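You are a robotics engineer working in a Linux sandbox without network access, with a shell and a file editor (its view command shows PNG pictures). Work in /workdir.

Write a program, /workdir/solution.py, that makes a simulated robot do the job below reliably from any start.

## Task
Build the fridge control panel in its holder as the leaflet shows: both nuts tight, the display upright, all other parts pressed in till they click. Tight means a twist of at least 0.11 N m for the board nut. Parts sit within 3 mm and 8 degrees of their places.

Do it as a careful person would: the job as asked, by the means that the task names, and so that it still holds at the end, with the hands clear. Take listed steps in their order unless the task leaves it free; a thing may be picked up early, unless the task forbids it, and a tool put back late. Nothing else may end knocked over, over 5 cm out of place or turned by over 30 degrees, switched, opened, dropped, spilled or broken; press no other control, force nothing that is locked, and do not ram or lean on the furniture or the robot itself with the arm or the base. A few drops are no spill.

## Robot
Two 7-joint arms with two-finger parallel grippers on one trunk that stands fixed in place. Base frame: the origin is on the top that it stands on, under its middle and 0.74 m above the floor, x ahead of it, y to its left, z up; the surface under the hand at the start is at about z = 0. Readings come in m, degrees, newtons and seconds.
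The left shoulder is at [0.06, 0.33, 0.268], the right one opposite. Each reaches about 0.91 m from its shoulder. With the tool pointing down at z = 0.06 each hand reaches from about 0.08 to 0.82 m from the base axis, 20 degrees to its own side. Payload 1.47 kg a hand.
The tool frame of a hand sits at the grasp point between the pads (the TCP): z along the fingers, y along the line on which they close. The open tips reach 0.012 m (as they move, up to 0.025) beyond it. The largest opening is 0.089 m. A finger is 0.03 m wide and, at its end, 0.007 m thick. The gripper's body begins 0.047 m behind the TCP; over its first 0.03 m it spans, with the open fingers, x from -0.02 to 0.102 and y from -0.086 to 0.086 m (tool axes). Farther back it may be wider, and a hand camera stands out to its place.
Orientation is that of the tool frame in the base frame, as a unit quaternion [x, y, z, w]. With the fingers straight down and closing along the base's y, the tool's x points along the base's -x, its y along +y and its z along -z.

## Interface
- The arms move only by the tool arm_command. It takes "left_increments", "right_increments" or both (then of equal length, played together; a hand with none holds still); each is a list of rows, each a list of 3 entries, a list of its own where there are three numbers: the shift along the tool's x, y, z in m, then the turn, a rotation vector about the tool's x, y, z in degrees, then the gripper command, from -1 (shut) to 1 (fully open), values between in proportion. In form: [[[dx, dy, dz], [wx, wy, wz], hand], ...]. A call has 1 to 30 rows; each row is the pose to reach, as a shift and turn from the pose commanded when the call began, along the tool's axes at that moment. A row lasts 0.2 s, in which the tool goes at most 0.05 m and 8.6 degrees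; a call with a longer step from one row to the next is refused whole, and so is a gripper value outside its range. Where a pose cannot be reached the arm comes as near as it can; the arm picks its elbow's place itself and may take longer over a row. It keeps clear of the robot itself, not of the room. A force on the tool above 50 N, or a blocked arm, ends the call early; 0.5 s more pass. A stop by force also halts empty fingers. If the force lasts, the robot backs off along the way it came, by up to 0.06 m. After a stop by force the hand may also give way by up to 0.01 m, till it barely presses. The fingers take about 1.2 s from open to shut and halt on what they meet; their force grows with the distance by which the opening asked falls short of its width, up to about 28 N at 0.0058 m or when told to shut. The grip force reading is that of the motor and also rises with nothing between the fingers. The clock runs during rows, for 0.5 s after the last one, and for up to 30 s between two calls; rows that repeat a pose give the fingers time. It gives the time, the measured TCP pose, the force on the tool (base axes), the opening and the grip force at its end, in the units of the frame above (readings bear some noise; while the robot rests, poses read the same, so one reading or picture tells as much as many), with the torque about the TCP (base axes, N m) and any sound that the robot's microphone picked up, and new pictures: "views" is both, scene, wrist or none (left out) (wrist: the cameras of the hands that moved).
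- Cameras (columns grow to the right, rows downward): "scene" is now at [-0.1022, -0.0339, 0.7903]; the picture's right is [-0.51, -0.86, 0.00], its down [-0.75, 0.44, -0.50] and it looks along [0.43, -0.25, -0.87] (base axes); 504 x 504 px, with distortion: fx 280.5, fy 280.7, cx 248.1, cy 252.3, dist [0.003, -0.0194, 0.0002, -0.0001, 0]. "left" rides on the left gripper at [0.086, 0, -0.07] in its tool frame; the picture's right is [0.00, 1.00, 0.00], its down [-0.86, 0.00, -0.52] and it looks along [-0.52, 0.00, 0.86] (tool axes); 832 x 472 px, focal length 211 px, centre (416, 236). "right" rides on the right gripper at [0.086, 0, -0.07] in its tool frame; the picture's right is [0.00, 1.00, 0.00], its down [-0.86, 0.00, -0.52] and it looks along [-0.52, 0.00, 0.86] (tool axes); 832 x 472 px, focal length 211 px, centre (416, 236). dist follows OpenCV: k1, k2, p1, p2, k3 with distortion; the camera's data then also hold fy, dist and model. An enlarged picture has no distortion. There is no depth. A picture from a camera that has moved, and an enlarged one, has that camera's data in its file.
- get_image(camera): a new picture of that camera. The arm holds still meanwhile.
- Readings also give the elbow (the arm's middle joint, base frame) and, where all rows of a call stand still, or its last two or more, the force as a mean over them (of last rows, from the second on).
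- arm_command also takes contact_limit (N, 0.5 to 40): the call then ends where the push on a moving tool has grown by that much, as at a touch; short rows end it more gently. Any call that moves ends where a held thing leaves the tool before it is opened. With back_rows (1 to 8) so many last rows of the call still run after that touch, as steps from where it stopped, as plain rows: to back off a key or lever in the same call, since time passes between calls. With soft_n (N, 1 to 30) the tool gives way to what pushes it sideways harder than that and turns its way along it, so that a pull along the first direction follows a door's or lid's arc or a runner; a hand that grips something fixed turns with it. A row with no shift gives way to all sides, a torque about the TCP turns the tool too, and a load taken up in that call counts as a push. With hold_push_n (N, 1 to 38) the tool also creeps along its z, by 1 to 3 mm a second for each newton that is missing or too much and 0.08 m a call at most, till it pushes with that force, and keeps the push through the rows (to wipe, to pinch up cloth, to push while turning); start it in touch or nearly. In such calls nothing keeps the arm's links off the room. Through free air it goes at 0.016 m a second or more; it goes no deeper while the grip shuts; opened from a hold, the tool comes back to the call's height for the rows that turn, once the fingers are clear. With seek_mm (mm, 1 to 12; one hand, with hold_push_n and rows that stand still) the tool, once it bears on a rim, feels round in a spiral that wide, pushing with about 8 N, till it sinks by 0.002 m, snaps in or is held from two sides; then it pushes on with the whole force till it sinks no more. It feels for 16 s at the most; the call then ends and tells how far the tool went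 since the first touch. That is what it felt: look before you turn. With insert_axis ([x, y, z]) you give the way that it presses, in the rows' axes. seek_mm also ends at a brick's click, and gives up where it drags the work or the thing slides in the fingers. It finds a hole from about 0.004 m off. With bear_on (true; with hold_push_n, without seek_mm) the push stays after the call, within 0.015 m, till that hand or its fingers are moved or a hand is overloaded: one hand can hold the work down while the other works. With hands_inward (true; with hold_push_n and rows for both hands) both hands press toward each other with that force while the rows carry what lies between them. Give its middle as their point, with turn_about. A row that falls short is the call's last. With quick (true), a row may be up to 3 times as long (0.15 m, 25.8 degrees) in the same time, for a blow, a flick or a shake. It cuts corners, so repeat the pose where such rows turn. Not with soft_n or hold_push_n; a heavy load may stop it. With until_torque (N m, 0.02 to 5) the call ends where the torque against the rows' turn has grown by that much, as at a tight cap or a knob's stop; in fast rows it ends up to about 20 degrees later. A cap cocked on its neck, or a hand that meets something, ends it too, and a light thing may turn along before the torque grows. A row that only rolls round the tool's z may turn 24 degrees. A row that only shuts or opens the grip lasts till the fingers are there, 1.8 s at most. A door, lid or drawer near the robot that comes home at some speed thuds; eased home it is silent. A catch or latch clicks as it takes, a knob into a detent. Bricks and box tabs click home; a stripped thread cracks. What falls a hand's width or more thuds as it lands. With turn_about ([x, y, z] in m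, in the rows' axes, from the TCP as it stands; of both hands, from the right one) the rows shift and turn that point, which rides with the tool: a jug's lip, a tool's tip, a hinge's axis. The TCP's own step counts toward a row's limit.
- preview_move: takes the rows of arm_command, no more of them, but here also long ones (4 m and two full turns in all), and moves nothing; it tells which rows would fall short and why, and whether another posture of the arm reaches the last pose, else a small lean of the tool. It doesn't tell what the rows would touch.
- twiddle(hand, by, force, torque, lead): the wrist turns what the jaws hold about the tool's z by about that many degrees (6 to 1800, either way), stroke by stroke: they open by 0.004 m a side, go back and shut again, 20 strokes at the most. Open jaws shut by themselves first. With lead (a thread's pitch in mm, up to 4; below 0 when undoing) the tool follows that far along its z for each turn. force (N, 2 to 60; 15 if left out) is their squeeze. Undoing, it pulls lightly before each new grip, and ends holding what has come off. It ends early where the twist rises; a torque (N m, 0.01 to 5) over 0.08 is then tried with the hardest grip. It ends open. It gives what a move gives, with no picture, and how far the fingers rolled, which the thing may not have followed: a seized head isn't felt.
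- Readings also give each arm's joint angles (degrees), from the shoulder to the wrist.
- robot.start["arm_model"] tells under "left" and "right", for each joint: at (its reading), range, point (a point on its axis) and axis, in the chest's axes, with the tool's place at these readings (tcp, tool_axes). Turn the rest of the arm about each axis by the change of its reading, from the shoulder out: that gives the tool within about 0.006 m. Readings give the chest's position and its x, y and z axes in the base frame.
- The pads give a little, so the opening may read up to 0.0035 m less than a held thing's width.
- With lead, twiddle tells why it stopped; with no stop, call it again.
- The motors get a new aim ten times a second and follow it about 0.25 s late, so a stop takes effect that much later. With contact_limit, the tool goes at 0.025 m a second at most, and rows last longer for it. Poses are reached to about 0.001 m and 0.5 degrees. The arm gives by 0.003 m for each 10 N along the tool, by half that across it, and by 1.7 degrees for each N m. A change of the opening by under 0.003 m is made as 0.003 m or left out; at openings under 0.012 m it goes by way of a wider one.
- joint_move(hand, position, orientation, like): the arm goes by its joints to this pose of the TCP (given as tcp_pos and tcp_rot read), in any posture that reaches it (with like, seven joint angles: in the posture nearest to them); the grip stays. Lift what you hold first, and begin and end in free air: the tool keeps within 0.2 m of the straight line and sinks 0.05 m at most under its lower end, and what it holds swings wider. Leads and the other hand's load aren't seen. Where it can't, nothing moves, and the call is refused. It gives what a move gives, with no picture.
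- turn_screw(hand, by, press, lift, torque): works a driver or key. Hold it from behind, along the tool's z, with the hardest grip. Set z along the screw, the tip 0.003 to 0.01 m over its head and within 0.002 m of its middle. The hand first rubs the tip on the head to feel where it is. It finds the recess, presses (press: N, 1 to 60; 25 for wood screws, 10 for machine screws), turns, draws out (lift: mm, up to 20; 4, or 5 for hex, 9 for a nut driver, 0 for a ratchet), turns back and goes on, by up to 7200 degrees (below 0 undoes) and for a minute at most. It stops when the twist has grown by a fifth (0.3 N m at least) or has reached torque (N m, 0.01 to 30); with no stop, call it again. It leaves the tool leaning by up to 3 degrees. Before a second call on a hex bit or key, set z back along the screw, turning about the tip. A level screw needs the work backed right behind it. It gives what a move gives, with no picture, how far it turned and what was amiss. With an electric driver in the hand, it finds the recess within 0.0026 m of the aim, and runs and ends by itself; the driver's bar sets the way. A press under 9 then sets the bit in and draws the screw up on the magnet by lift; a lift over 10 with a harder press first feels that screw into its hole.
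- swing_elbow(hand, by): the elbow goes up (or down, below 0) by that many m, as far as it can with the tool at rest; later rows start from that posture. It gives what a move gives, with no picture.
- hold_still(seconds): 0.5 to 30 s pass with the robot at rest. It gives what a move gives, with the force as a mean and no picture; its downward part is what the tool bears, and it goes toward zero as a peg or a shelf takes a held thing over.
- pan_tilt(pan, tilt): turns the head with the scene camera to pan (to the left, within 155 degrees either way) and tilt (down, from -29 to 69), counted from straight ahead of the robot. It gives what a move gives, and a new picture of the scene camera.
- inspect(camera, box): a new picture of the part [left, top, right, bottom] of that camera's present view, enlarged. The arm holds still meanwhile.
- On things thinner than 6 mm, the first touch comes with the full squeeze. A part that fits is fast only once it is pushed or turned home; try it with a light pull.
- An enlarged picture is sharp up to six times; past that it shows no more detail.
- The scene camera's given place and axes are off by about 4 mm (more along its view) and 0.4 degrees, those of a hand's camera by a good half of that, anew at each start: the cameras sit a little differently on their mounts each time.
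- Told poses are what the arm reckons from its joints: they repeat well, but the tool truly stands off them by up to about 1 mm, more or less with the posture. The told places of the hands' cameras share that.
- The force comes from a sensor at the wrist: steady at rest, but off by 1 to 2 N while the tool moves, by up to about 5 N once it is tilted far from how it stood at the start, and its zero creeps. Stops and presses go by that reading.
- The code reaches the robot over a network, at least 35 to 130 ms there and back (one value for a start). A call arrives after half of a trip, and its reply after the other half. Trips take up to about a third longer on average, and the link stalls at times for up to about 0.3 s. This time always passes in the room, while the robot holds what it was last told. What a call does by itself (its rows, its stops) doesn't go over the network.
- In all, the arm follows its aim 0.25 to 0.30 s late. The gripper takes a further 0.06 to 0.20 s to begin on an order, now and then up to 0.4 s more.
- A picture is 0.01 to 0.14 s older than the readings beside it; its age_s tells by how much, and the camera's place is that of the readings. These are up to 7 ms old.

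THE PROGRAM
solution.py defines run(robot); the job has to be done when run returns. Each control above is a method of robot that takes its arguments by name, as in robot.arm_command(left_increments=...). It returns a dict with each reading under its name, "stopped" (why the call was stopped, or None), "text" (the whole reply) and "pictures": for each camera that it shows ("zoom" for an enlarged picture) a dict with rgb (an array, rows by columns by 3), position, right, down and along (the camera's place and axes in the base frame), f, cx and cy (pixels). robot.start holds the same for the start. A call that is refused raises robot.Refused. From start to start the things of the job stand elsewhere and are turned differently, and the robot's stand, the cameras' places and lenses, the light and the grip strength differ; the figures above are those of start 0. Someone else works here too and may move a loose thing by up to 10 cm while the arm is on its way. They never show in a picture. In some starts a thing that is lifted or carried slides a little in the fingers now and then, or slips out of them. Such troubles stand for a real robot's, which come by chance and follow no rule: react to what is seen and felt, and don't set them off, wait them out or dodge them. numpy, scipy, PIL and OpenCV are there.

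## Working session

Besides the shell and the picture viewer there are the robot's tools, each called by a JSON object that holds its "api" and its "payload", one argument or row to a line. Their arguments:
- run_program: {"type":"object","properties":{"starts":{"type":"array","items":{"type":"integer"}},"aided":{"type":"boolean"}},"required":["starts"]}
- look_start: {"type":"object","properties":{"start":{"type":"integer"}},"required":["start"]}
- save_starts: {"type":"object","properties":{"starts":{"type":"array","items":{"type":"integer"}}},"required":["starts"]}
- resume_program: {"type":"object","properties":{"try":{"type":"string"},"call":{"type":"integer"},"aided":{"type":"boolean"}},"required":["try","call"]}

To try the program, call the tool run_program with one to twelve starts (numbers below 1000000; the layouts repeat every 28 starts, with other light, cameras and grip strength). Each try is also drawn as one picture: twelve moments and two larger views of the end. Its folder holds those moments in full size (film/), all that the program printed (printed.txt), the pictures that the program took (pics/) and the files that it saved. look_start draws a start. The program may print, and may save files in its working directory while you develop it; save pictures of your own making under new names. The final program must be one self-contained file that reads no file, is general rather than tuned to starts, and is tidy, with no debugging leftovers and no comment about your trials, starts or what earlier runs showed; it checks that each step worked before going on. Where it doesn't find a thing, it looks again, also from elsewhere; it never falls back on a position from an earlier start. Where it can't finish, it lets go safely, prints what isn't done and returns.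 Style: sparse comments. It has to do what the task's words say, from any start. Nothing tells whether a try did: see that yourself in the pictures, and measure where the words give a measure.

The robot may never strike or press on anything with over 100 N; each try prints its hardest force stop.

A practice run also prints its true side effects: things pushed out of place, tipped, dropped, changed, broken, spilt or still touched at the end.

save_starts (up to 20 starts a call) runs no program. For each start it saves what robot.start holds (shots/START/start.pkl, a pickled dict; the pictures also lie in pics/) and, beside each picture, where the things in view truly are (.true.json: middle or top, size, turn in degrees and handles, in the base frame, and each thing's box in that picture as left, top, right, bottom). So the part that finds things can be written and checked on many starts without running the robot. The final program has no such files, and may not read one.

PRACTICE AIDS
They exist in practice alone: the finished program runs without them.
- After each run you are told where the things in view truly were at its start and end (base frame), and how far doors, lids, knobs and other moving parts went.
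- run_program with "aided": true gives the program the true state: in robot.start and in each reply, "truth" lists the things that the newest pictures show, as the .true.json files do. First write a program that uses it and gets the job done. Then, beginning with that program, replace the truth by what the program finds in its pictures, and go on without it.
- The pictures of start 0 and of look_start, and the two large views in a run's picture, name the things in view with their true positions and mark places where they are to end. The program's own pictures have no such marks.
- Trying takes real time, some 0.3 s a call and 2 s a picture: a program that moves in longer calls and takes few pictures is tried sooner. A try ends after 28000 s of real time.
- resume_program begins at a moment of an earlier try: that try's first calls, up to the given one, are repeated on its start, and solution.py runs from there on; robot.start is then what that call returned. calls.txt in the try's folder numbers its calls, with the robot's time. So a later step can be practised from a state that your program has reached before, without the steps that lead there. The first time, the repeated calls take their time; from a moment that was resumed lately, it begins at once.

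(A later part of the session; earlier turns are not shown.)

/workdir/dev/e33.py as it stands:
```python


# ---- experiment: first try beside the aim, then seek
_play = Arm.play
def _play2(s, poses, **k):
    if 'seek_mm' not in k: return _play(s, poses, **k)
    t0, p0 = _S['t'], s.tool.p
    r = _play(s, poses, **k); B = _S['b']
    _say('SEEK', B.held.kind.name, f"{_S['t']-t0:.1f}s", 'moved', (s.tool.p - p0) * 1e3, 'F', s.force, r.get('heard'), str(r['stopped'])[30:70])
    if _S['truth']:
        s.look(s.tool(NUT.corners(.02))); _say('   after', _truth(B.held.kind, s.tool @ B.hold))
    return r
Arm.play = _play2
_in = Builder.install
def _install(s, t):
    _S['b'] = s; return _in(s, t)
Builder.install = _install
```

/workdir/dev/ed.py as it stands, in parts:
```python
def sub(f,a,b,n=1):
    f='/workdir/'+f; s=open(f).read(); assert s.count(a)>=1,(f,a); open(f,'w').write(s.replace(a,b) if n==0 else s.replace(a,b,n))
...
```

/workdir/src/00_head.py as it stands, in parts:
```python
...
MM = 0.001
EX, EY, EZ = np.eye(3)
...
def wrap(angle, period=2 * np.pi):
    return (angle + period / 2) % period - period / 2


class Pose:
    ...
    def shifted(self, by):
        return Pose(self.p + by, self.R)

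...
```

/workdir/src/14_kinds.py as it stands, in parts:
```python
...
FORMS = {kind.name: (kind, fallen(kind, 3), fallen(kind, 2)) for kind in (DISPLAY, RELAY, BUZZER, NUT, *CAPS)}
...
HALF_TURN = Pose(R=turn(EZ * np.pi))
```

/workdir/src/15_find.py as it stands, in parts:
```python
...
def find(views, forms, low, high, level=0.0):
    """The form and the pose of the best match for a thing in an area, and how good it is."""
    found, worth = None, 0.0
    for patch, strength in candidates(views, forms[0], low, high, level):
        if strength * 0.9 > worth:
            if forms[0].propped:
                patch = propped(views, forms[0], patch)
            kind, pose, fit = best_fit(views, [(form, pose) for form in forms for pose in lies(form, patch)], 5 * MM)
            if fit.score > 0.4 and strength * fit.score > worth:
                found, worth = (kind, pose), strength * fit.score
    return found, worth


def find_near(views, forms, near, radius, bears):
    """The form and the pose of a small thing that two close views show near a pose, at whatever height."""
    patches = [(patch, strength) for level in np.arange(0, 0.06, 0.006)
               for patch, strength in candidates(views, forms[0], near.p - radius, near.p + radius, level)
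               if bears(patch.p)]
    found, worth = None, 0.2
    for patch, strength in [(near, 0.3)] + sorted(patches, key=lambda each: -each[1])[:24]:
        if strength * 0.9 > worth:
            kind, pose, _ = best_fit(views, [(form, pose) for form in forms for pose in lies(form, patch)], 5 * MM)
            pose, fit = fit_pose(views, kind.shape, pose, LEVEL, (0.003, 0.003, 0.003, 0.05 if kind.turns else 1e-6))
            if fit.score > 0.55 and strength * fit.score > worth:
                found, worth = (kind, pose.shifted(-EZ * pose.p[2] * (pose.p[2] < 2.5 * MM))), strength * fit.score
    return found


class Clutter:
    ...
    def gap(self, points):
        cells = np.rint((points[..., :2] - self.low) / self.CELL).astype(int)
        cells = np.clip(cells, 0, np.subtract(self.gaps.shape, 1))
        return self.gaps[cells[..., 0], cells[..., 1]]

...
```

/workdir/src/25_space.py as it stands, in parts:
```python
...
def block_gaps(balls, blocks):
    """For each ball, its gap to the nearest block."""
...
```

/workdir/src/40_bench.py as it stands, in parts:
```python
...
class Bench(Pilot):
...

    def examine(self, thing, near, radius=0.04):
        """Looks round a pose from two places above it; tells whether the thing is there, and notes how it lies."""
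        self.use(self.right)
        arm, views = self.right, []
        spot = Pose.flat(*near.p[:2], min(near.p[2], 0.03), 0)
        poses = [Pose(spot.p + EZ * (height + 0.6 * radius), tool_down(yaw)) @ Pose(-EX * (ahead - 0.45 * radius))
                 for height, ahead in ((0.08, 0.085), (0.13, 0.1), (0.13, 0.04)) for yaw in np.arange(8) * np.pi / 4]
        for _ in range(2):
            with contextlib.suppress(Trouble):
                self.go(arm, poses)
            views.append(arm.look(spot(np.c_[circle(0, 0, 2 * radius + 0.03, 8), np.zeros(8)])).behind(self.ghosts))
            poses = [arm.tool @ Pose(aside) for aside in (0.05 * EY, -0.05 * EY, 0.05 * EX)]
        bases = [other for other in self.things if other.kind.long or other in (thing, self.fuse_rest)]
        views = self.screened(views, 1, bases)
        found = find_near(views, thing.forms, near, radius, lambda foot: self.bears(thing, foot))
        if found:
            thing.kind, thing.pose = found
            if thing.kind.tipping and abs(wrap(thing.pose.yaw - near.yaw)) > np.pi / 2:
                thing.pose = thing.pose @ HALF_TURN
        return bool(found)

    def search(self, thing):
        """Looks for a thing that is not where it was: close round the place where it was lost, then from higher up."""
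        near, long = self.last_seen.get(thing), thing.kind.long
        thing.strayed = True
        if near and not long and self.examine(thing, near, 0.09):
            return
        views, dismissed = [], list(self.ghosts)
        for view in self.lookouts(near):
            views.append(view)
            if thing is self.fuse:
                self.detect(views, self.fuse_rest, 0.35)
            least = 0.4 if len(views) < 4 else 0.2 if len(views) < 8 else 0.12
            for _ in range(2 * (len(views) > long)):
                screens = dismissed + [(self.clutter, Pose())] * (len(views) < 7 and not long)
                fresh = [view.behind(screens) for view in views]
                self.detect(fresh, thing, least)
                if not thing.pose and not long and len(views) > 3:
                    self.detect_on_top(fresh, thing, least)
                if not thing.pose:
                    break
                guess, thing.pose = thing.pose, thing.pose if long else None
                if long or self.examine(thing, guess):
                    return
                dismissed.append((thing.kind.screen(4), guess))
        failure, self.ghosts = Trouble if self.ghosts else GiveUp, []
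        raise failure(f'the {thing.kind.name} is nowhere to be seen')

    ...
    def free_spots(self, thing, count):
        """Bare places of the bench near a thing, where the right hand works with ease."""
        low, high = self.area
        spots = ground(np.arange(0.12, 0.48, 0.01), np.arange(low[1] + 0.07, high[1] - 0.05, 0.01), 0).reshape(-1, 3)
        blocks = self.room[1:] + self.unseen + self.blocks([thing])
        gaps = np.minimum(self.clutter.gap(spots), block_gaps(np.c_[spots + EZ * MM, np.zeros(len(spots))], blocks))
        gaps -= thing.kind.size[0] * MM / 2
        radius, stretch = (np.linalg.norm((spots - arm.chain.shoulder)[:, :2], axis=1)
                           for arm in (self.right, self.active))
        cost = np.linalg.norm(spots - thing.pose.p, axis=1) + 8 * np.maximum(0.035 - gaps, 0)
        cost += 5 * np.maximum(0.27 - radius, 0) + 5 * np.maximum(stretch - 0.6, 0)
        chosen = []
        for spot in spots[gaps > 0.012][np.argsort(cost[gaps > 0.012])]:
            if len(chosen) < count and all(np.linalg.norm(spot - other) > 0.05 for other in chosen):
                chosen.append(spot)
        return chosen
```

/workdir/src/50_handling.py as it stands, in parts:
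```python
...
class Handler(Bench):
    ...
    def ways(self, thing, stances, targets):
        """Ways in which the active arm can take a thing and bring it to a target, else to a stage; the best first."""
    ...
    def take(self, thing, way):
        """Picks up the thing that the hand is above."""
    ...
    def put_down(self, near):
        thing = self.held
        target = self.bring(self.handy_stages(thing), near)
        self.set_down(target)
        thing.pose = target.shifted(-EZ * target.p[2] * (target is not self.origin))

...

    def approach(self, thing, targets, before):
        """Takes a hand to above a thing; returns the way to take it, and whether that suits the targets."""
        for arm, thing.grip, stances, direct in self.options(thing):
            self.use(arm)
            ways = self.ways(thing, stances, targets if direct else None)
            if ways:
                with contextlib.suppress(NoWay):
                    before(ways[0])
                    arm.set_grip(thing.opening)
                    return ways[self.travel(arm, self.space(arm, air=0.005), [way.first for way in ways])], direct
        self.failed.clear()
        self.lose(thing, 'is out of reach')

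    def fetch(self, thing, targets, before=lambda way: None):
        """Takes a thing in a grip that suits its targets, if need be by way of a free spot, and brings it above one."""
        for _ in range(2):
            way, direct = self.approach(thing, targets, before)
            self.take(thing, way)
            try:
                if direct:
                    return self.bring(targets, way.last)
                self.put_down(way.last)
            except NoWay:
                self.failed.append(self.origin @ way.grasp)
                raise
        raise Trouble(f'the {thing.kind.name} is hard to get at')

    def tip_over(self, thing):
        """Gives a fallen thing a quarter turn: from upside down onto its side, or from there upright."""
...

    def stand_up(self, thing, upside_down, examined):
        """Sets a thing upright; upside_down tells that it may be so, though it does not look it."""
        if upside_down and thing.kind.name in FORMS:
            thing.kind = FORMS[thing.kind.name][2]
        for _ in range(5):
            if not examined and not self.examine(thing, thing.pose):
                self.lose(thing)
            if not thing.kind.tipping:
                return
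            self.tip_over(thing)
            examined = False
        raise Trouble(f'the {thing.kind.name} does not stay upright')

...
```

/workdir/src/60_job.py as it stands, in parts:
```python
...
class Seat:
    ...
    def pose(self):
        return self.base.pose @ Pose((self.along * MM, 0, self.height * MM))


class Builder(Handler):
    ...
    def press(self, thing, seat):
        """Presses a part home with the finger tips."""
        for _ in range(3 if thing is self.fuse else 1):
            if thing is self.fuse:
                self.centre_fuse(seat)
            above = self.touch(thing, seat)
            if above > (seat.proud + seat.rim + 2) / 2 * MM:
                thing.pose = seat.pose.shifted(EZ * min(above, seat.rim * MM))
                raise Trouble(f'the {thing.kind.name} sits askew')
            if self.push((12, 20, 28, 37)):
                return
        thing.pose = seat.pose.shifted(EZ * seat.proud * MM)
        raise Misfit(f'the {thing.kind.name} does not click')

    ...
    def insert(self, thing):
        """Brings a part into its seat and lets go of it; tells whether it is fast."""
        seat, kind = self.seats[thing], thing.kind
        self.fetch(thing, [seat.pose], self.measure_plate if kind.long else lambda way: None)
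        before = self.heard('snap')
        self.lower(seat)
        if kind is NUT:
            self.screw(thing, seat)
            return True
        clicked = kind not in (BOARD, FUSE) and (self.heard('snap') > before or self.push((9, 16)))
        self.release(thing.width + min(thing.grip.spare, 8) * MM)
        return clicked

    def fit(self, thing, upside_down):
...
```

```bash
cd /workdir && mkdir -p keep/037pre && cp -r src keep/037pre/ && cat dev/ed.py && cat > /tmp/e.py <<'E'
import sys; sys.path.insert(0,'dev')
from ed import *
sub('src/40_bench.py','''    def examine(self, thing, near, radius=0.04):''','''    def bare(self, thing, spots):
        """How far the bench is bare round spots on it, but for the thing."""
        blocks = self.room[1:] + self.unseen + self.blocks([thing])
        return np.minimum(self.clutter.gap(spots), block_gaps(np.c_[spots + EZ * MM, np.zeros(len(spots))], blocks))

    def examine(self, thing, near, radius=0.04):''')
sub('src/40_bench.py','''        if found:
            thing.kind, thing.pose = found
            if thing.kind.tipping and abs(wrap(thing.pose.yaw - near.yaw)) > np.pi / 2:
                thing.pose = thing.pose @ HALF_TURN
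        return bool(found)
''','''        if not found:
            return False
        thing.kind, thing.pose = found
        on_bench = thing.pose.shifted(-EZ * thing.pose.p[2])
        if thing.pose.p[2] < (6 if self.bare(thing, on_bench.p[None])[0] > 0.01 else 2.5) * MM:
            thing.pose = on_bench
        if thing.kind.tipping and abs(wrap(thing.pose.yaw - near.yaw)) > np.pi / 2:
            thing.pose = thing.pose @ HALF_TURN
        return True
''')
sub('src/15_find.py','''found, worth = (kind, pose.shifted(-EZ * pose.p[2] * (pose.p[2] < 2.5 * MM))), strength * fit.score''','''found, worth = (kind, pose), strength * fit.score''')
sub('src/40_bench.py','''        blocks = self.room[1:] + self.unseen + self.blocks([thing])
        gaps = np.minimum(self.clutter.gap(spots), block_gaps(np.c_[spots + EZ * MM, np.zeros(len(spots))], blocks))
        gaps -= thing.kind.size[0] * MM / 2
''','''        gaps = self.bare(thing, spots) - thing.kind.size[0] * MM / 2
''')
sub('src/40_bench.py','''        if near and not long and self.examine(thing, near, 0.09):
            return
''','''        if near and not long and self.examine(thing, near, 0.09):
            guess, thing.pose = thing.pose, None
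            if self.examine(thing, guess):
                return
''')
sub('src/50_handling.py','''    def stand_up(self, thing, upside_down, examined):
        """Sets a thing upright; upside_down tells that it may be so, though it does not look it."""''','''    def stand_up(self, thing, upside_down, examined):
        """Sets a thing upright on the bench; upside_down tells that it may be so, though it does not look it."""''')
sub('src/50_handling.py','''            if not thing.kind.tipping:
                return
            self.tip_over(thing)
            examined = False
''','''            if thing.kind.tipping:
                self.tip_over(thing)
            elif thing.pose.p[2] > 0.015 and thing is not self.fuse:
                way, _ = self.approach(thing, None)
                self.take(thing, way)
                self.put_down(way.last)
            else:
                return
            examined = False
''')
sub('src/50_handling.py','''    def approach(self, thing, targets, before):''','''    def approach(self, thing, targets, before=None):''')
sub('src/50_handling.py','''                    before(ways[0])
''','''                    if before:
                        before(ways[0])
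''')
sub('src/50_handling.py','''    def fetch(self, thing, targets, before=lambda way: None):''','''    def fetch(self, thing, targets, before=None):''')
sub('src/60_job.py','''self.measure_plate if kind.long else lambda way: None)''','''self.measure_plate if kind.long else None)''')
sub('src/60_job.py','''                thing.pose = seat.pose.shifted(EZ * min(above, seat.rim * MM))
''','''                thing.pose = seat.pose.shifted(EZ * min(above, seat.rim * MM))
                thing.strayed |= thing.kind.name in FORMS
''')
E
python /tmp/e.py && cat dev/build.sh dev/e31.py && grep -n "find_near\|bears" dev/*.py | head
```

```text
def sub(f,a,b,n=1):
    f='/workdir/'+f; s=open(f).read(); assert s.count(a)>=1,(f,a); open(f,'w').write(s.replace(a,b) if n==0 else s.replace(a,b,n))
def between(f,a,b,new):
    f='/workdir/'+f; s=open(f).read(); i=s.index(a); j=s.index(b,i+1) if b else len(s); open(f,'w').write(s[:i]+new+s[j:])
#!/bin/bash
# build.sh [extra dev files...] : solution.py = src + extras
cd /workdir; cat src/*.py "$@" > solution.py; python -m py_compile solution.py


import os
_S['calls'],_S['secs']=3000,6000
_N=int(os.getcwd().split('start')[-1]); _rng=np.random.default_rng(_N+1000); _plan={}; _bring=Handler.bring
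def _let(s,d):
    arm,th=s.active,s.held; del _plan[th]; d=arm.tool.R.T@d; o=th.width+.008
    arm.command([(d*k,0*EZ,0 if k<2 else o) for k in (1,2,3)]); arm.set_grip(0); _say('DROPPED',th.kind.name)
    s.check_hold()
def _drop(s,targets,near):
    th=s.held; mode=_plan.get(th); seat=s.seats[th].pose
    if mode==0: _let(s,unit((seat.p-th.pose.p)*[1,1,0])*.014+EZ*.004)
    r=_bring(s,targets,near)
    if mode==1 and np.allclose(r.p,seat.p):
        a=_rng.uniform(0,7); d=np.array([np.cos(a),np.sin(a),0]); s.active.shift(d*_rng.uniform(0,.035)); _let(s,-d*.008)
    return r
Handler.bring=_drop
_aim=Builder.aim
def _aim2(s,seat,pin):
    if pin is not None and _plan.get(s.held)==2: _let(s,-EZ*.0003)
    return _aim(s,seat,pin)
Builder.aim=_aim2
def _build(B):
    B.prepare()
    for th in B.seats:
        if th is not B.nuts[_N%2]: _plan[th]=_rng.choice([0,0,1,1,2])
        _say('PLAN',th.kind.name,_plan.get(th))
        try: B.install(th)
        except GiveUp as e:
            _say('GAVEUP',e); B.recover()
            if th is B.board: raise
Builder.build=_build
dev/smoke.py:26:    G['find_near']=lambda views,forms,near,*a:([t.kind for t in B.things if t.pose is near][0],near)
dev/spy.py:50:    if who not in('find','find_near'): _say('  best',who,kind.name+_form(kind),f's{f.score:.2f} m{f.share(MARK):.2f} n{f.count} d{(p.p-guesses[0][1].p)*1e3} tilt{np.degrees(p.tilt):.1f}',_truth(kind,p))
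```

```bash
cd /workdir && bash dev/build.sh && timeout 300 python dev/smoke.py 0 | tail -5; bash dev/build.sh dev/spy.py dev/e33.py dev/e31.py dev/logwrap.py; cat dev/logwrap.py | head -30; ls runs | tail -3; du -sh runs; df -h /workdir | tail -1
```

```text
0 no nut
0 done 38
class Logged:
    def __init__(s,robot):
        s._r=robot; s.start=robot.start; s.Refused=robot.Refused; s.log=[('start',{},s._strip(robot.start))]
    def _strip(s,r):
        o={k:v for k,v in r.items() if k!='pictures'}
        o['pictures']={c:{a:b for a,b in p.items() if a!='rgb'} for c,p in (r.get('pictures') or {}).items()}
        return o
    def __getattr__(s,n):
        f=getattr(s._r,n)
        def g(**kw):
            try: r=f(**kw)
            except s.Refused as e:
                s.log.append((n,kw,{'refused':str(e)})); raise
            s.log.append((n,kw,s._strip(r))); return r
        return g
_run=run
def run(robot):
    import pickle
    L=Logged(robot)
    try: _run(L)
    finally: pickle.dump(L.log,open('log.pkl','wb'))
036_start292
036_start305
036_start306
1.6G	runs
/dev/vda        252G  3.2G   78G   4% /
```

{"api": "run_program", "payload": {
  "starts": [115,144,173,202,231,260],
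  "aided": true
}}

```text
start 115: the program ran to its end; ended at 2850 s after 1739 calls; force stops 0; side effects: fp key blue on the floor; picture: runs/037_start115/film.png
truly, at the start (base frame, m): circuit board middle [0.22, -0.165, 0.025], turned -90.0 degrees; board nut middle [0.169, -0.318, 0.006], turned 63.0 degrees; board nut middle [0.272, -0.478, 0.006], turned 170.0 degrees; fuse middle [0.426, -0.024, 0.015], turned -92.0 degrees; relay middle [0.217, 0.05, 0.009], turned -63.0 degrees; buzzer middle [0.303, 0.063, 0.009], turned -151.0 degrees; number display middle [0.154, -0.162, 0.009], turned -7.0 degrees; panel cover middle [0.448, -0.239, 0.017], turned -92.0 degrees; orange key cap middle [0.158, -0.274, 0.008], turned 90.0 degrees; blue key cap middle [0.569, -0.403, 0.008], turned -104.0 degrees; leaflet middle [0.653, -0.157, 0.133], turned -90.0 degrees; fuse rest middle [0.426, -0.024, 0.007], turned -92.0 degrees; panel back plate middle [0.315, -0.165, 0.026], turned -90.0 degrees; board rest middle [0.22, -0.165, 0.006], turned -90.0 degrees; dishcloth middle [0.391, 0.224, 0.016], its own corners [[0.37, 0.205, 0.001], [0.388, 0.119, 0.009], [0.335, 0.232, 0.035], [0.481, 0.317, 0.001]], 32% lying open
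truly, at the end (base frame, m): circuit board middle [0.316, -0.165, 0.039], turned -90.0 degrees; board nut middle [0.315, -0.026, 0.034], turned 142.0 degrees; fuse middle [0.346, -0.071, 0.023], turned -90.0 degrees; buzzer middle [0.316, -0.133, 0.038], turned -77.0 degrees; number display middle [0.316, -0.177, 0.038], turned -90.0 degrees; panel cover middle [0.315, -0.164, 0.035], turned -90.0 degrees; orange key cap middle [0.316, -0.217, 0.054], turned -176.0 degrees; blue key cap middle [0.549, -0.278, -0.732], turned -127.0 degrees; green key cap middle [0.03, 0.045, 0.008], turned -91.0 degrees; scouring block middle [0.265, 0.346, 0.039], turned 0.0 degrees; mist bottle middle [0.265, 0.417, 0.056], turned -90.0 degrees; dishcloth middle [0.391, 0.224, 0.016], its own corners [[0.37, 0.205, 0.001], [0.383, 0.121, 0.004], [0.335, 0.232, 0.035], [0.481, 0.317, 0.001]], 31% lying open; drip cup middle [0.265, 0.488, 0.022], turned -90.0 degrees; teal cleaning caddy middle [0.425, 0.477, 0.023], turned -90.0 degrees
The panel is built.

start 144: the program ran to its end; ended at 2518 s after 1568 calls; force stops 0; side effects: none; picture: runs/037_start144/film.png
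truly, at the start (base frame, m): circuit board middle [0.211, -0.189, 0.025], turned 91.0 degrees; board nut middle [0.412, 0.1, 0.006], turned 15.0 degrees; board nut middle [0.407, -0.312, 0.006], turned -53.0 degrees; fuse middle [0.292, 0.07, 0.015], turned -120.0 degrees; relay middle [0.412, -0.175, 0.009], turned 162.0 degrees; number display middle [0.467, -0.381, 0.009], turned -25.0 degrees; panel cover middle [0.489, -0.169, 0.017], turned -90.0 degrees; orange key cap middle [0.146, -0.255, 0.008], turned 166.0 degrees; blue key cap middle [0.247, -0.411, 0.008], turned -97.0 degrees; green key cap middle [0.274, -0.367, 0.008], turned 64.0 degrees; leaflet middle [0.637, -0.144, 0.133], turned -91.0 degrees; panel back plate middle [0.315, -0.165, 0.026], turned -90.0 degrees; fuse rest middle [0.292, 0.07, 0.007], turned -120.0 degrees; board rest middle [0.221, -0.202, 0.006], turned -87.0 degrees; dishcloth middle [0.391, 0.224, 0.016], its own corners [[0.37, 0.205, 0.001], [0.388, 0.119, 0.009], [0.335, 0.232, 0.035], [0.481, 0.317, 0.001]], 32% lying open
truly, at the end (base frame, m): circuit board middle [0.316, -0.164, 0.039], turned -90.0 degrees; board nut middle [0.316, -0.026, 0.034], turned -7.0 degrees; board nut middle [0.316, -0.302, 0.034], turned -74.0 degrees; fuse middle [0.286, 0.035, 0.003], turned -155.0 degrees; relay middle [0.316, -0.102, 0.038], turned -180.0 degrees; number display middle [0.316, -0.176, 0.038], turned -90.0 degrees; panel cover middle [0.316, -0.164, 0.035], turned -90.0 degrees; orange key cap middle [0.316, -0.216, 0.054], turned -31.0 degrees; blue key cap middle [0.316, -0.242, 0.054], turned -50.0 degrees; green key cap middle [0.316, -0.268, 0.054], turned -168.0 degrees; scouring block middle [0.265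, 0.346, 0.039], turned 0.0 degrees; mist bottle middle [0.265, 0.417, 0.056], turned -90.0 degrees; dishcloth middle [0.391, 0.224, 0.016], its own corners [[0.37, 0.205, 0.001], [0.388, 0.119, 0.009], [0.335, 0.232, 0.035], [0.481, 0.317, 0.001]], 32% lying open; drip cup middle [0.265, 0.488, 0.022], turned -90.0 degrees; teal cleaning caddy middle [0.425, 0.477, 0.023], turned -90.0 degrees
The panel is built.

start 173: the program ran to its end; ended at 4000 s after 1958 calls; force stops 0; side effects: none; picture: runs/037_start173/film.png
truly, at the start (base frame, m): circuit board middle [0.207, -0.074, 0.021], turned -76.0 degrees; board nut middle [0.318, 0.027, 0.006], turned 154.0 degrees; board nut middle [0.421, -0.434, 0.006], turned 134.0 degrees; fuse middle [0.392, -0.108, 0.015], turned -91.0 degrees; relay middle [0.171, -0.42, 0.009], turned 158.0 degrees; buzzer middle [0.411, -0.277, 0.009], turned -154.0 degrees; number display middle [0.338, -0.539, 0.009], turned 142.0 degrees; panel cover middle [0.478, -0.236, 0.017], turned -95.0 degrees; orange key cap middle [0.194, -0.463, 0.008], turned 171.0 degrees; blue key cap middle [0.379, -0.45, 0.008], turned -54.0 degrees; green key cap middle [0.234, -0.421, 0.008], turned 70.0 degrees; fuse rest middle [0.393, -0.108, 0.007], turned -91.0 degrees; dishcloth middle [0.391, 0.124, 0.016], its own corners [[0.37, 0.105, 0.001], [0.388, 0.019, 0.009], [0.335, 0.132, 0.035], [0.481, 0.217, 0.001]], 32% lying open; leaflet middle [0.649, -0.14, 0.133], turned -90.0 degrees; panel back plate middle [0.315, -0.265, 0.026], turned -90.0 degrees; board rest middle [0.205, -0.256, 0.006], turned -103.0 degrees
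truly, at the end (base frame, m): circuit board middle [0.315, -0.264, 0.039], turned -90.0 degrees; board nut middle [0.315, -0.127, 0.034], turned 123.0 degrees; board nut middle [0.315, -0.403, 0.034], turned 98.0 degrees; fuse middle [0.315, -0.173, 0.038], turned 102.0 degrees; buzzer middle [0.315, -0.232, 0.038], turned 114.0 degrees; number display middle [0.331, -0.01, 0.012], turned 120.0 degrees; panel cover middle [0.315, -0.265, 0.035], turned -90.0 degrees; orange key cap middle [0.315, -0.316, 0.054], turned -3.0 degrees; blue key cap middle [0.315, -0.342, 0.054], turned -3.0 degrees; green key cap middle [0.315, -0.368, 0.054], turned 99.0 degrees; mist bottle middle [0.265, 0.317, 0.056], turned -90.0 degrees; scouring block middle [0.265, 0.246, 0.039], turned 0.0 degrees; drip cup middle [0.265, 0.388, 0.022], turned -90.0 degrees; teal cleaning caddy middle [0.425, 0.377, 0.023], turned -90.0 degrees; handle divider middle [0.41, 0.555, 0.069], turned -90.0 degrees; scrubbing brush middle [0.265, 0.53, 0.039], turned -90.0 degrees
The panel is built.

start 202: the program ran to its end; ended at 2006 s after 1274 calls; force stops 0; side effects: none; picture: runs/037_start202/film.png
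truly, at the start (base frame, m): circuit board middle [0.206, -0.202, 0.025], turned -93.0 degrees; board nut middle [0.343, 0.073, 0.006], turned -178.0 degrees; board nut middle [0.397, -0.254, 0.006], turned 67.0 degrees; fuse middle [0.399, -0.004, 0.015], turned -97.0 degrees; relay middle [0.301, 0.118, 0.009], turned -88.0 degrees; buzzer middle [0.413, -0.438, 0.009], turned -105.0 degrees; number display middle [0.217, 0.0, 0.009], turned -179.0 degrees; panel cover middle [0.48, -0.165, 0.017], turned -90.0 degrees; orange key cap middle [0.279, -0.449, 0.008], turned -87.0 degrees; green key cap middle [0.382, -0.121, 0.008], turned 115.0 degrees; fuse rest middle [0.399, -0.004, 0.007], turned -97.0 degrees; leaflet middle [0.646, -0.198, 0.133], turned -85.0 degrees; panel back plate middle [0.315, -0.165, 0.026], turned -90.0 degrees; dishcloth middle [0.391, 0.224, 0.016], its own corners [[0.37, 0.206, 0.001], [0.388, 0.119, 0.009], [0.335, 0.232, 0.035], [0.481, 0.317, 0.001]], 32% lying open; board rest middle [0.206, -0.202, 0.006], turned -93.0 degrees
truly, at the end (base frame, m): circuit board middle [0.317, -0.165, 0.039], turned -90.0 degrees; board nut middle [0.316, -0.027, 0.034], turned -163.0 degrees; board nut middle [0.316, -0.303, 0.034], turned 63.0 degrees; fuse middle [0.316, -0.066, 0.038], turned -90.0 degrees; relay middle [0.316, -0.103, 0.038], turned -179.0 degrees; buzzer middle [0.316, -0.133, 0.038], turned 79.0 degrees; number display middle [0.317, -0.177, 0.038], turned -90.0 degrees; panel cover middle [0.316, -0.165, 0.035], turned -90.0 degrees; orange key cap middle [0.317, -0.217, 0.054], turned -49.0 degrees; blue key cap middle [0.317, -0.243, 0.054], turned 140.0 degrees; green key cap middle [0.317, -0.269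, 0.054], turned 52.0 degrees; scouring block middle [0.265, 0.346, 0.039], turned 0.0 degrees; mist bottle middle [0.265, 0.417, 0.056], turned -90.0 degrees; dishcloth middle [0.391, 0.224, 0.016], its own corners [[0.37, 0.206, 0.001], [0.388, 0.119, 0.009], [0.335, 0.232, 0.035], [0.481, 0.317, 0.001]], 32% lying open; drip cup middle [0.265, 0.488, 0.022], turned -90.0 degrees; teal cleaning caddy middle [0.425, 0.477, 0.023], turned -90.0 degrees
The panel is built.

start 231: the program ran to its end; ended at 3394 s after 2063 calls; force stops 0; side effects: none; picture: runs/037_start231/film.png
truly, at the start (base frame, m): circuit board middle [0.159, -0.28, 0.025], turned 86.0 degrees; board nut middle [0.101, -0.182, 0.006], turned -75.0 degrees; board nut middle [0.332, -0.246, 0.006], turned -144.0 degrees; fuse middle [0.387, -0.054, 0.015], turned -87.0 degrees; relay middle [0.439, -0.066, 0.009], turned -47.0 degrees; buzzer middle [0.247, 0.054, 0.009], turned -78.0 degrees; number display middle [0.208, -0.478, 0.009], turned 154.0 degrees; panel cover middle [0.391, -0.26, 0.017], turned -90.0 degrees; orange key cap middle [0.304, -0.44, 0.008], turned 144.0 degrees; blue key cap middle [0.409, -0.466, 0.008], turned -63.0 degrees; green key cap middle [0.273, -0.488, 0.008], turned 43.0 degrees; fuse rest middle [0.388, -0.054, 0.007], turned -87.0 degrees; leaflet middle [0.579, -0.252, 0.133], turned -92.0 degrees; panel back plate middle [0.265, -0.215, 0.026], turned -90.0 degrees; dishcloth middle [0.341, 0.174, 0.016], its own corners [[0.32, 0.156, 0.001], [0.338, 0.069, 0.009], [0.285, 0.182, 0.035], [0.431, 0.267, 0.001]], 32% lying open; board rest middle [0.175, -0.189, 0.006], turned -87.0 degrees
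truly, at the end (base frame, m): circuit board middle [0.265, -0.215, 0.039], turned -90.0 degrees; board nut middle [0.266, -0.352, 0.034], turned -84.0 degrees; board nut middle [0.266, -0.076, 0.034], turned -73.0 degrees; fuse middle [0.366, -0.066, 0.003], turned -85.0 degrees; relay middle [0.265, -0.153, 0.038], turned -179.0 degrees; buzzer middle [0.265, -0.183, 0.038], turned -88.0 degrees; number display middle [0.265, -0.227, 0.038], turned -90.0 degrees; panel cover middle [0.443, -0.248, 0.017], turned -90.0 degrees; orange key cap middle [0.453, -0.187, 0.011], turned -173.0 degrees; blue key cap middle [0.395, -0.556, 0.008], turned 81.0 degrees; green key cap middle [0.314, -0.563, 0.006], turned 37.0 degrees; mist bottle middle [0.215, 0.367, 0.056], turned -90.0 degrees; scouring block middle [0.215, 0.296, 0.039], turned 0.0 degrees; teal cleaning caddy middle [0.375, 0.427, 0.023], turned -90.0 degrees; leaflet middle [0.594, 0.402, 0.133], turned -90.0 degrees; drip cup middle [0.215, 0.438, 0.022], turned -90.0 degrees
The panel is built.

start 260: the program ran to its end; ended at 2978 s after 1816 calls; force stops 0; side effects: none; picture: runs/037_start260/film.png
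truly, at the start (base frame, m): circuit board middle [0.222, -0.26, 0.025], turned -90.0 degrees; board nut middle [0.058, -0.13, 0.006], turned 177.0 degrees; board nut middle [0.396, -0.378, 0.006], turned 5.0 degrees; fuse middle [0.374, -0.051, 0.015], turned -61.0 degrees; relay middle [0.151, -0.087, 0.009], turned 11.0 degrees; buzzer middle [0.205, -0.069, 0.009], turned 5.0 degrees; number display middle [0.196, -0.525, 0.009], turned 91.0 degrees; panel cover middle [0.453, -0.332, 0.017], turned -91.0 degrees; orange key cap middle [0.167, -0.297, 0.008], turned -64.0 degrees; blue key cap middle [0.371, -0.303, 0.008], turned 172.0 degrees; green key cap middle [0.206, -0.462, 0.008], turned 82.0 degrees; fuse rest middle [0.375, -0.051, 0.007], turned -61.0 degrees; dishcloth middle [0.391, 0.124, 0.016], its own corners [[0.37, 0.106, 0.001], [0.388, 0.019, 0.009], [0.335, 0.132, 0.035], [0.481, 0.217, 0.001]], 32% lying open; panel back plate middle [0.315, -0.265, 0.026], turned -90.0 degrees; leaflet middle [0.64, -0.233, 0.133], turned -94.0 degrees; board rest middle [0.222, -0.26, 0.006], turned -90.0 degrees
truly, at the end (base frame, m): circuit board middle [0.316, -0.265, 0.039], turned -90.0 degrees; board nut middle [0.316, -0.402, 0.034], turned -90.0 degrees; fuse middle [0.314, -0.018, 0.003], turned -61.0 degrees; buzzer middle [0.316, -0.233, 0.038], turned -34.0 degrees; number display middle [0.316, -0.277, 0.038], turned -90.0 degrees; panel cover middle [0.316, -0.264, 0.035], turned -90.0 degrees; orange key cap middle [0.316, -0.317, 0.054], turned -81.0 degrees; blue key cap middle [0.316, -0.343, 0.054], turned -41.0 degrees; green key cap middle [0.316, -0.369, 0.054], turned 75.0 degrees; mist bottle middle [0.265, 0.317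, 0.056], turned -90.0 degrees; scouring block middle [0.265, 0.246, 0.039], turned 0.0 degrees; drip cup middle [0.265, 0.388, 0.022], turned -90.0 degrees; teal cleaning caddy middle [0.425, 0.377, 0.023], turned -90.0 degrees; handle divider middle [0.41, 0.555, 0.069], turned -90.0 degrees; scrubbing brush middle [0.265, 0.53, 0.039], turned -90.0 degrees
The panel is built.
```

```bash
cd /workdir && cat > dev/tr.sh <<'E'
#!/bin/bash
# tr.sh run from to
grep -v stroke /workdir/runs/$1/trace.txt | sed -E 's/ +/ /g; s/ r\[-?0\. -?0\. -?0\.\]//; s/ TRUE err/ e/; s/ m0.60//; s/ tilt0.0//; s/fit (measure_)?//; s/\[ /[/g; s/ t[0-9]+ / /' | cut -c1-150 | awk -v a=$2 -v b=$3 '($1+0>=a && $1+0<=b)' | grep -v " sink \|base board\|base cover\|fell_home False"
E
for d in runs/037_*; do echo "== $d"; grep "PLAN\|GAVEUP" $d/trace.txt | sed -E 's/ +/ /g; s/ t[0-9]+ / /; s/PLAN //' | tr '\n' ';'; echo; done
```

```text
== runs/037_start115
 32 board 0; 137 nut 0; 381 nut None; 586 fuse 1; 788 GAVEUP the fuse could not be fitted; 789 buzzer 1; 906 relay 0;1220 display 2;1353 cover 1;1483 orange cap 1;1583 blue cap 0;1637 GAVEUP the blue cap is nowhere to be seen;1637 green cap 2;1737 GAVEUP the green cap is nowhere to be seen;
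== runs/037_start144
 32 board 1; 70 nut None; 249 nut 1; 491 fuse 0; 686 GAVEUP the fuse could not be fitted; 687 buzzer 1; 807 relay 2; 856 display 2; 920 cover 2; 958 orange cap 0;1200 blue cap 2;1289 green cap 0;
== runs/037_start173
 31 board 0; 89 nut 1; 304 nut None; 489 fuse 1; 682 GAVEUP the fuse could not be fitted; 682 buzzer 0; 739 relay 1; 811 GAVEUP the relay is nowhere to be seen; 811 display 1;1282 GAVEUP the display could not be fitted;1283 cover 2;1322 orange cap 0;1619 blue cap 0;1900 green cap 0;
== runs/037_start202
 32 board 1; 65 nut None; 235 nut 0; 436 fuse 1; 530 buzzer 0; 760 relay 1; 842 display 2; 882 cover 2; 923 orange cap 0; 971 blue cap 0;1199 green cap 2;
== runs/037_start231
 32 board 1; 70 nut 2; 567 nut None; 731 fuse 0; 921 GAVEUP the fuse could not be fitted; 922 buzzer 0; 981 relay 0;1197 display 1;1282 cover 0;1681 GAVEUP the cover could not be fitted;1691 orange cap 1;1957 GAVEUP the orange cap is nowhere to be seen;1957 blue cap 0;2011 GAVEUP the blue cap is nowhere to be seen;2011 green cap 0;2061 GAVEUP the green cap is nowhere to be seen;
== runs/037_start260
 31 board 1; 73 nut None; 246 nut 1; 608 fuse 0; 805 GAVEUP the fuse could not be fitted; 806 buzzer 1; 873 relay 1;1067 display 2;1105 cover 0;1159 orange cap 1;1262 blue cap 1;1765 green cap 0;
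```

```bash
cd /workdir && chmod +x dev/tr.sh; dev/tr.sh 037_start144 491 600; echo; dev/tr.sh 037_start260 608 680
```

```text
 491 refine nut s0.70 n94 d[-0.6 -1.3 0. ] e[0.4 1.1 0. ] yaw0.0 tilt0 z[0.029, 0.04]
 491 PLAN fuse 0
 495 best sight fuse s0.92 n96 d[1.3 0.1 0. ] e[-0.4 1.7 -0.2] yaw0.1 tilt9 z[0.012, 0.019]
 501 take == fuse right g6@0,0,13 o6.5 lean25 q[53. 3. 7. 150. -2. 1. 1.]
 503 DROPPED fuse
 503 RAISE Trouble the fuse is not in the fingers
 508 examine 0.09 1s fuse [338.6 -47.2 25.3] e[52.6 -82.2 25.3] yaw65.3 tilt27 z[-0.001, 0.007]
 512 examine 0.04 2s fuse [307. -11.6 21.1] e[21. -46.6 21.1] yaw-24.5 tilt27 z[-0.001, 0.007]
 512 search fuse [307. -11.6 21.1] e[21. -46.6 21.1] yaw-24.5 tilt27 z[-0.001, 0.007]
 516 best sight fuse s0.55 n66 d[-4. -0.8 0. ] e[17. -47.4 21.1] yaw-24.2 tilt27 z[-0.001, 0.007]
 519 RAISE take Trouble the fingers do not get round the fuse
 524 examine 0.04 1s fuse [329.7 -4.3 11.2] e[43.7 -39.3 11.2] yaw-25.1 tilt27 z[-0.001, 0.007]
 530 RAISE Trouble the fuse is out of reach
 536 examine 0.09 2s fuse [341.9 -18.5 13.5] e[55.9 -53.5 13.5] yaw65.2 tilt27 z[-0.001, 0.007]
 540 examine 0.04 2s fuse [342.3 -44.8 14.1] e[56.3 -79.8 14.1] yaw65.4 tilt27 z[-0.001, 0.007]
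 540 search fuse [342.3 -44.8 14.1] e[56.3 -79.8 14.1] yaw65.4 tilt27 z[-0.001, 0.007]
 545 RAISE Trouble the fuse is out of reach
 551 examine 0.09 2s fuse [286.9 -18.4 12.5] e[0.9 -53.4 12.5] yaw65.2 tilt27 z[-0.001, 0.007]
 555 examine 0.04 1s fuse [297.1 -0.1 3.5] e[11.1 -35.1 3.5] yaw-24.7 tilt27 z[-0.001, 0.007]
 555 search fuse [297.1 -0.1 3.5] e[11.1 -35.1 3.5] yaw-24.7 tilt27 z[-0.001, 0.007]
 559 RAISE Trouble the fuse is out of reach
 565 examine 0.09 2s fuse [287.5 -73.8 13.2] e[1.5 -108.8 13.2] yaw65.2 tilt27 z[-0.001, 0.007]
 569 examine 0.04 1s fuse [287.1 -98.4 13.5] e[1.1 -133.4 13.5] yaw65.0 tilt27 z[-0.001, 0.007]
 569 search fuse [287.1 -98.4 13.5] e[1.1 -133.4 13.5] yaw65.0 tilt27 z[-0.001, 0.007]
 574 RAISE Trouble the fuse is out of reach
 580 examine 0.09 2s fuse [286.8 -32.4 14.5] e[0.8 -67.4 14.5] yaw65.6 tilt27 z[-0.001, 0.007]
 584 examine 0.04 1s fuse [299.1 -2.1 11.3] e[13.1 -37.1 11.3] yaw-24.8 tilt27 z[-0.001, 0.007]
 584 search fuse [299.1 -2.1 11.3] e[13.1 -37.1 11.3] yaw-24.8 tilt27 z[-0.001, 0.007]
 588 RAISE Trouble the fuse is out of reach
 594 examine 0.09 2s fuse [287. -74.9 13.2] e[1. -109.9 13.2] yaw65.4 tilt27 z[-0.001, 0.007]
 598 examine 0.04 1s fuse [287.2 -64.3 14.3] e[1.2 -99.3 14.3] yaw64.9 tilt27 z[-0.001, 0.007]
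 598 search fuse [287.2 -64.3 14.3] e[1.2 -99.3 14.3] yaw64.9 tilt27 z[-0.001, 0.007]

 608 refine nut s0.72 n88 d[-0.8 -0.2 0. ] e[0.2 0. 0. ] yaw0.0 tilt180 z[0.029, 0.04]
 608 PLAN fuse 0
 612 best sight fuse s0.97 n96 d[2.3 -0.4 0. ] e[0.8 -0.7 -0.2] yaw0.1 tilt9 z[0.012, 0.019]
 618 take == fuse right g6@0,0,13 o6.5 lean25 q[42. 10. 10. 129. -30. 55. 134.]
 620 DROPPED fuse
 620 RAISE Trouble the fuse is not in the fingers
 625 examine 0.09 2s fuse [362.4 -65.6 0. ] e[4.4 7.4 0. ] yaw0.3 tilt70 z[-0.001, 0.007]
 629 examine 0.04 1s fuse [360.4 -62.1 0. ] e[2.4 10.9 -0. ] yaw0.1 tilt70 z[-0.001, 0.007]
 629 search fuse [360.4 -62.1 0. ] e[2.4 10.9 -0. ] yaw0.1 tilt70 z[-0.001, 0.007]
 638 best sight fuse s0.74 n94 d[3.9 -5.2 0. ] e[6.3 5.7 -0. ] yaw0.7 tilt70 z[-0.001, 0.007]
 638 RAISE take Trouble the fuse needs another grip
 643 examine 0.04 1s fuse [329.3 -106.1 15.4] e[-28.7 -33.1 15.4] yaw61.4 tilt70 z[-0.001, 0.007]
 647 best sight fuse s0.63 n88 d[0.2 0.6 0. ] e[-28.5 -32.5 15.4] yaw61.3 tilt70 z[-0.001, 0.007]
 650 RAISE take Trouble the fingers do not get round the fuse
 655 examine 0.04 1s fuse [308.2 -106.3 34.3] e[-49.8 -33.3 34.3] yaw61.3 tilt70 z[-0.001, 0.007]
 658 best sight fuse s0.67 n96 d[1.1 -0.1 0. ] e[-48.7 -33.4 34.3] yaw61.4 tilt70 z[-0.001, 0.007]
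 661 RAISE take Trouble the fingers do not get round the fuse
 666 examine 0.04 1s fuse [343.2 -121.6 22.1] e[-14.8 -48.6 22.1] yaw-28.7 tilt70 z[-0.001, 0.007]
 669 best sight fuse s0.72 n96 d[-0.2 -1.6 0. ] e[-15. -50.1 22.1] yaw-28.0 tilt70 z[-0.001, 0.007]
 675 RAISE take Trouble the fingers do not get round the fuse
 680 examine 0.04 1s fuse [343. -150.4 15.9] e[-15. -77.4 15.9] yaw-28.7 tilt70 z[-0.001, 0.007]
```

```bash
cd /workdir && for d in runs/02[5-9]* runs/03[0-6]*; do if [ -f $d/trace.txt ] && ! grep -q PLAN $d/trace.txt; then awk -v d=${d#runs/} '/take ==/{k=$0; sub(/.*take == /,"",k); sub(/ (right|left).*/,"",k); n++} /left the tool|is not in the fingers\.$/{ if (last!=n) {o=o" "k}; last=n} END{print d, n, o}' $d/trace.txt; fi; done | awk '{n++; t+=$2; if (NF>2) {c++; print}} END{print n" runs", t" takes", c" with slip-outs"}'
```

```text
025_start6 10  orange cap
028_start1 2  board
030_start101 40  green cap
030_start108 36  nut
030_start110 4  fuse
030_start91 12  board
030_start92 15  board
031_start101 16  display
031_start122 14  display
031_start135 16  display
031_start91 12  board
031_start98 17  nut
032_start113 15  orange cap
032_start116 21  board board orange cap
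032_start133 17  board nut
032_start139 20  buzzer
033_start203 1  board
033_start204 13  orange cap
033_start210 10  nut orange cap
033_start222 30  board fuse blue cap
035_start249 24  orange cap orange cap
036_start280 24  nut green cap green cap green cap
90 runs 1142 takes 22 with slip-outs
```

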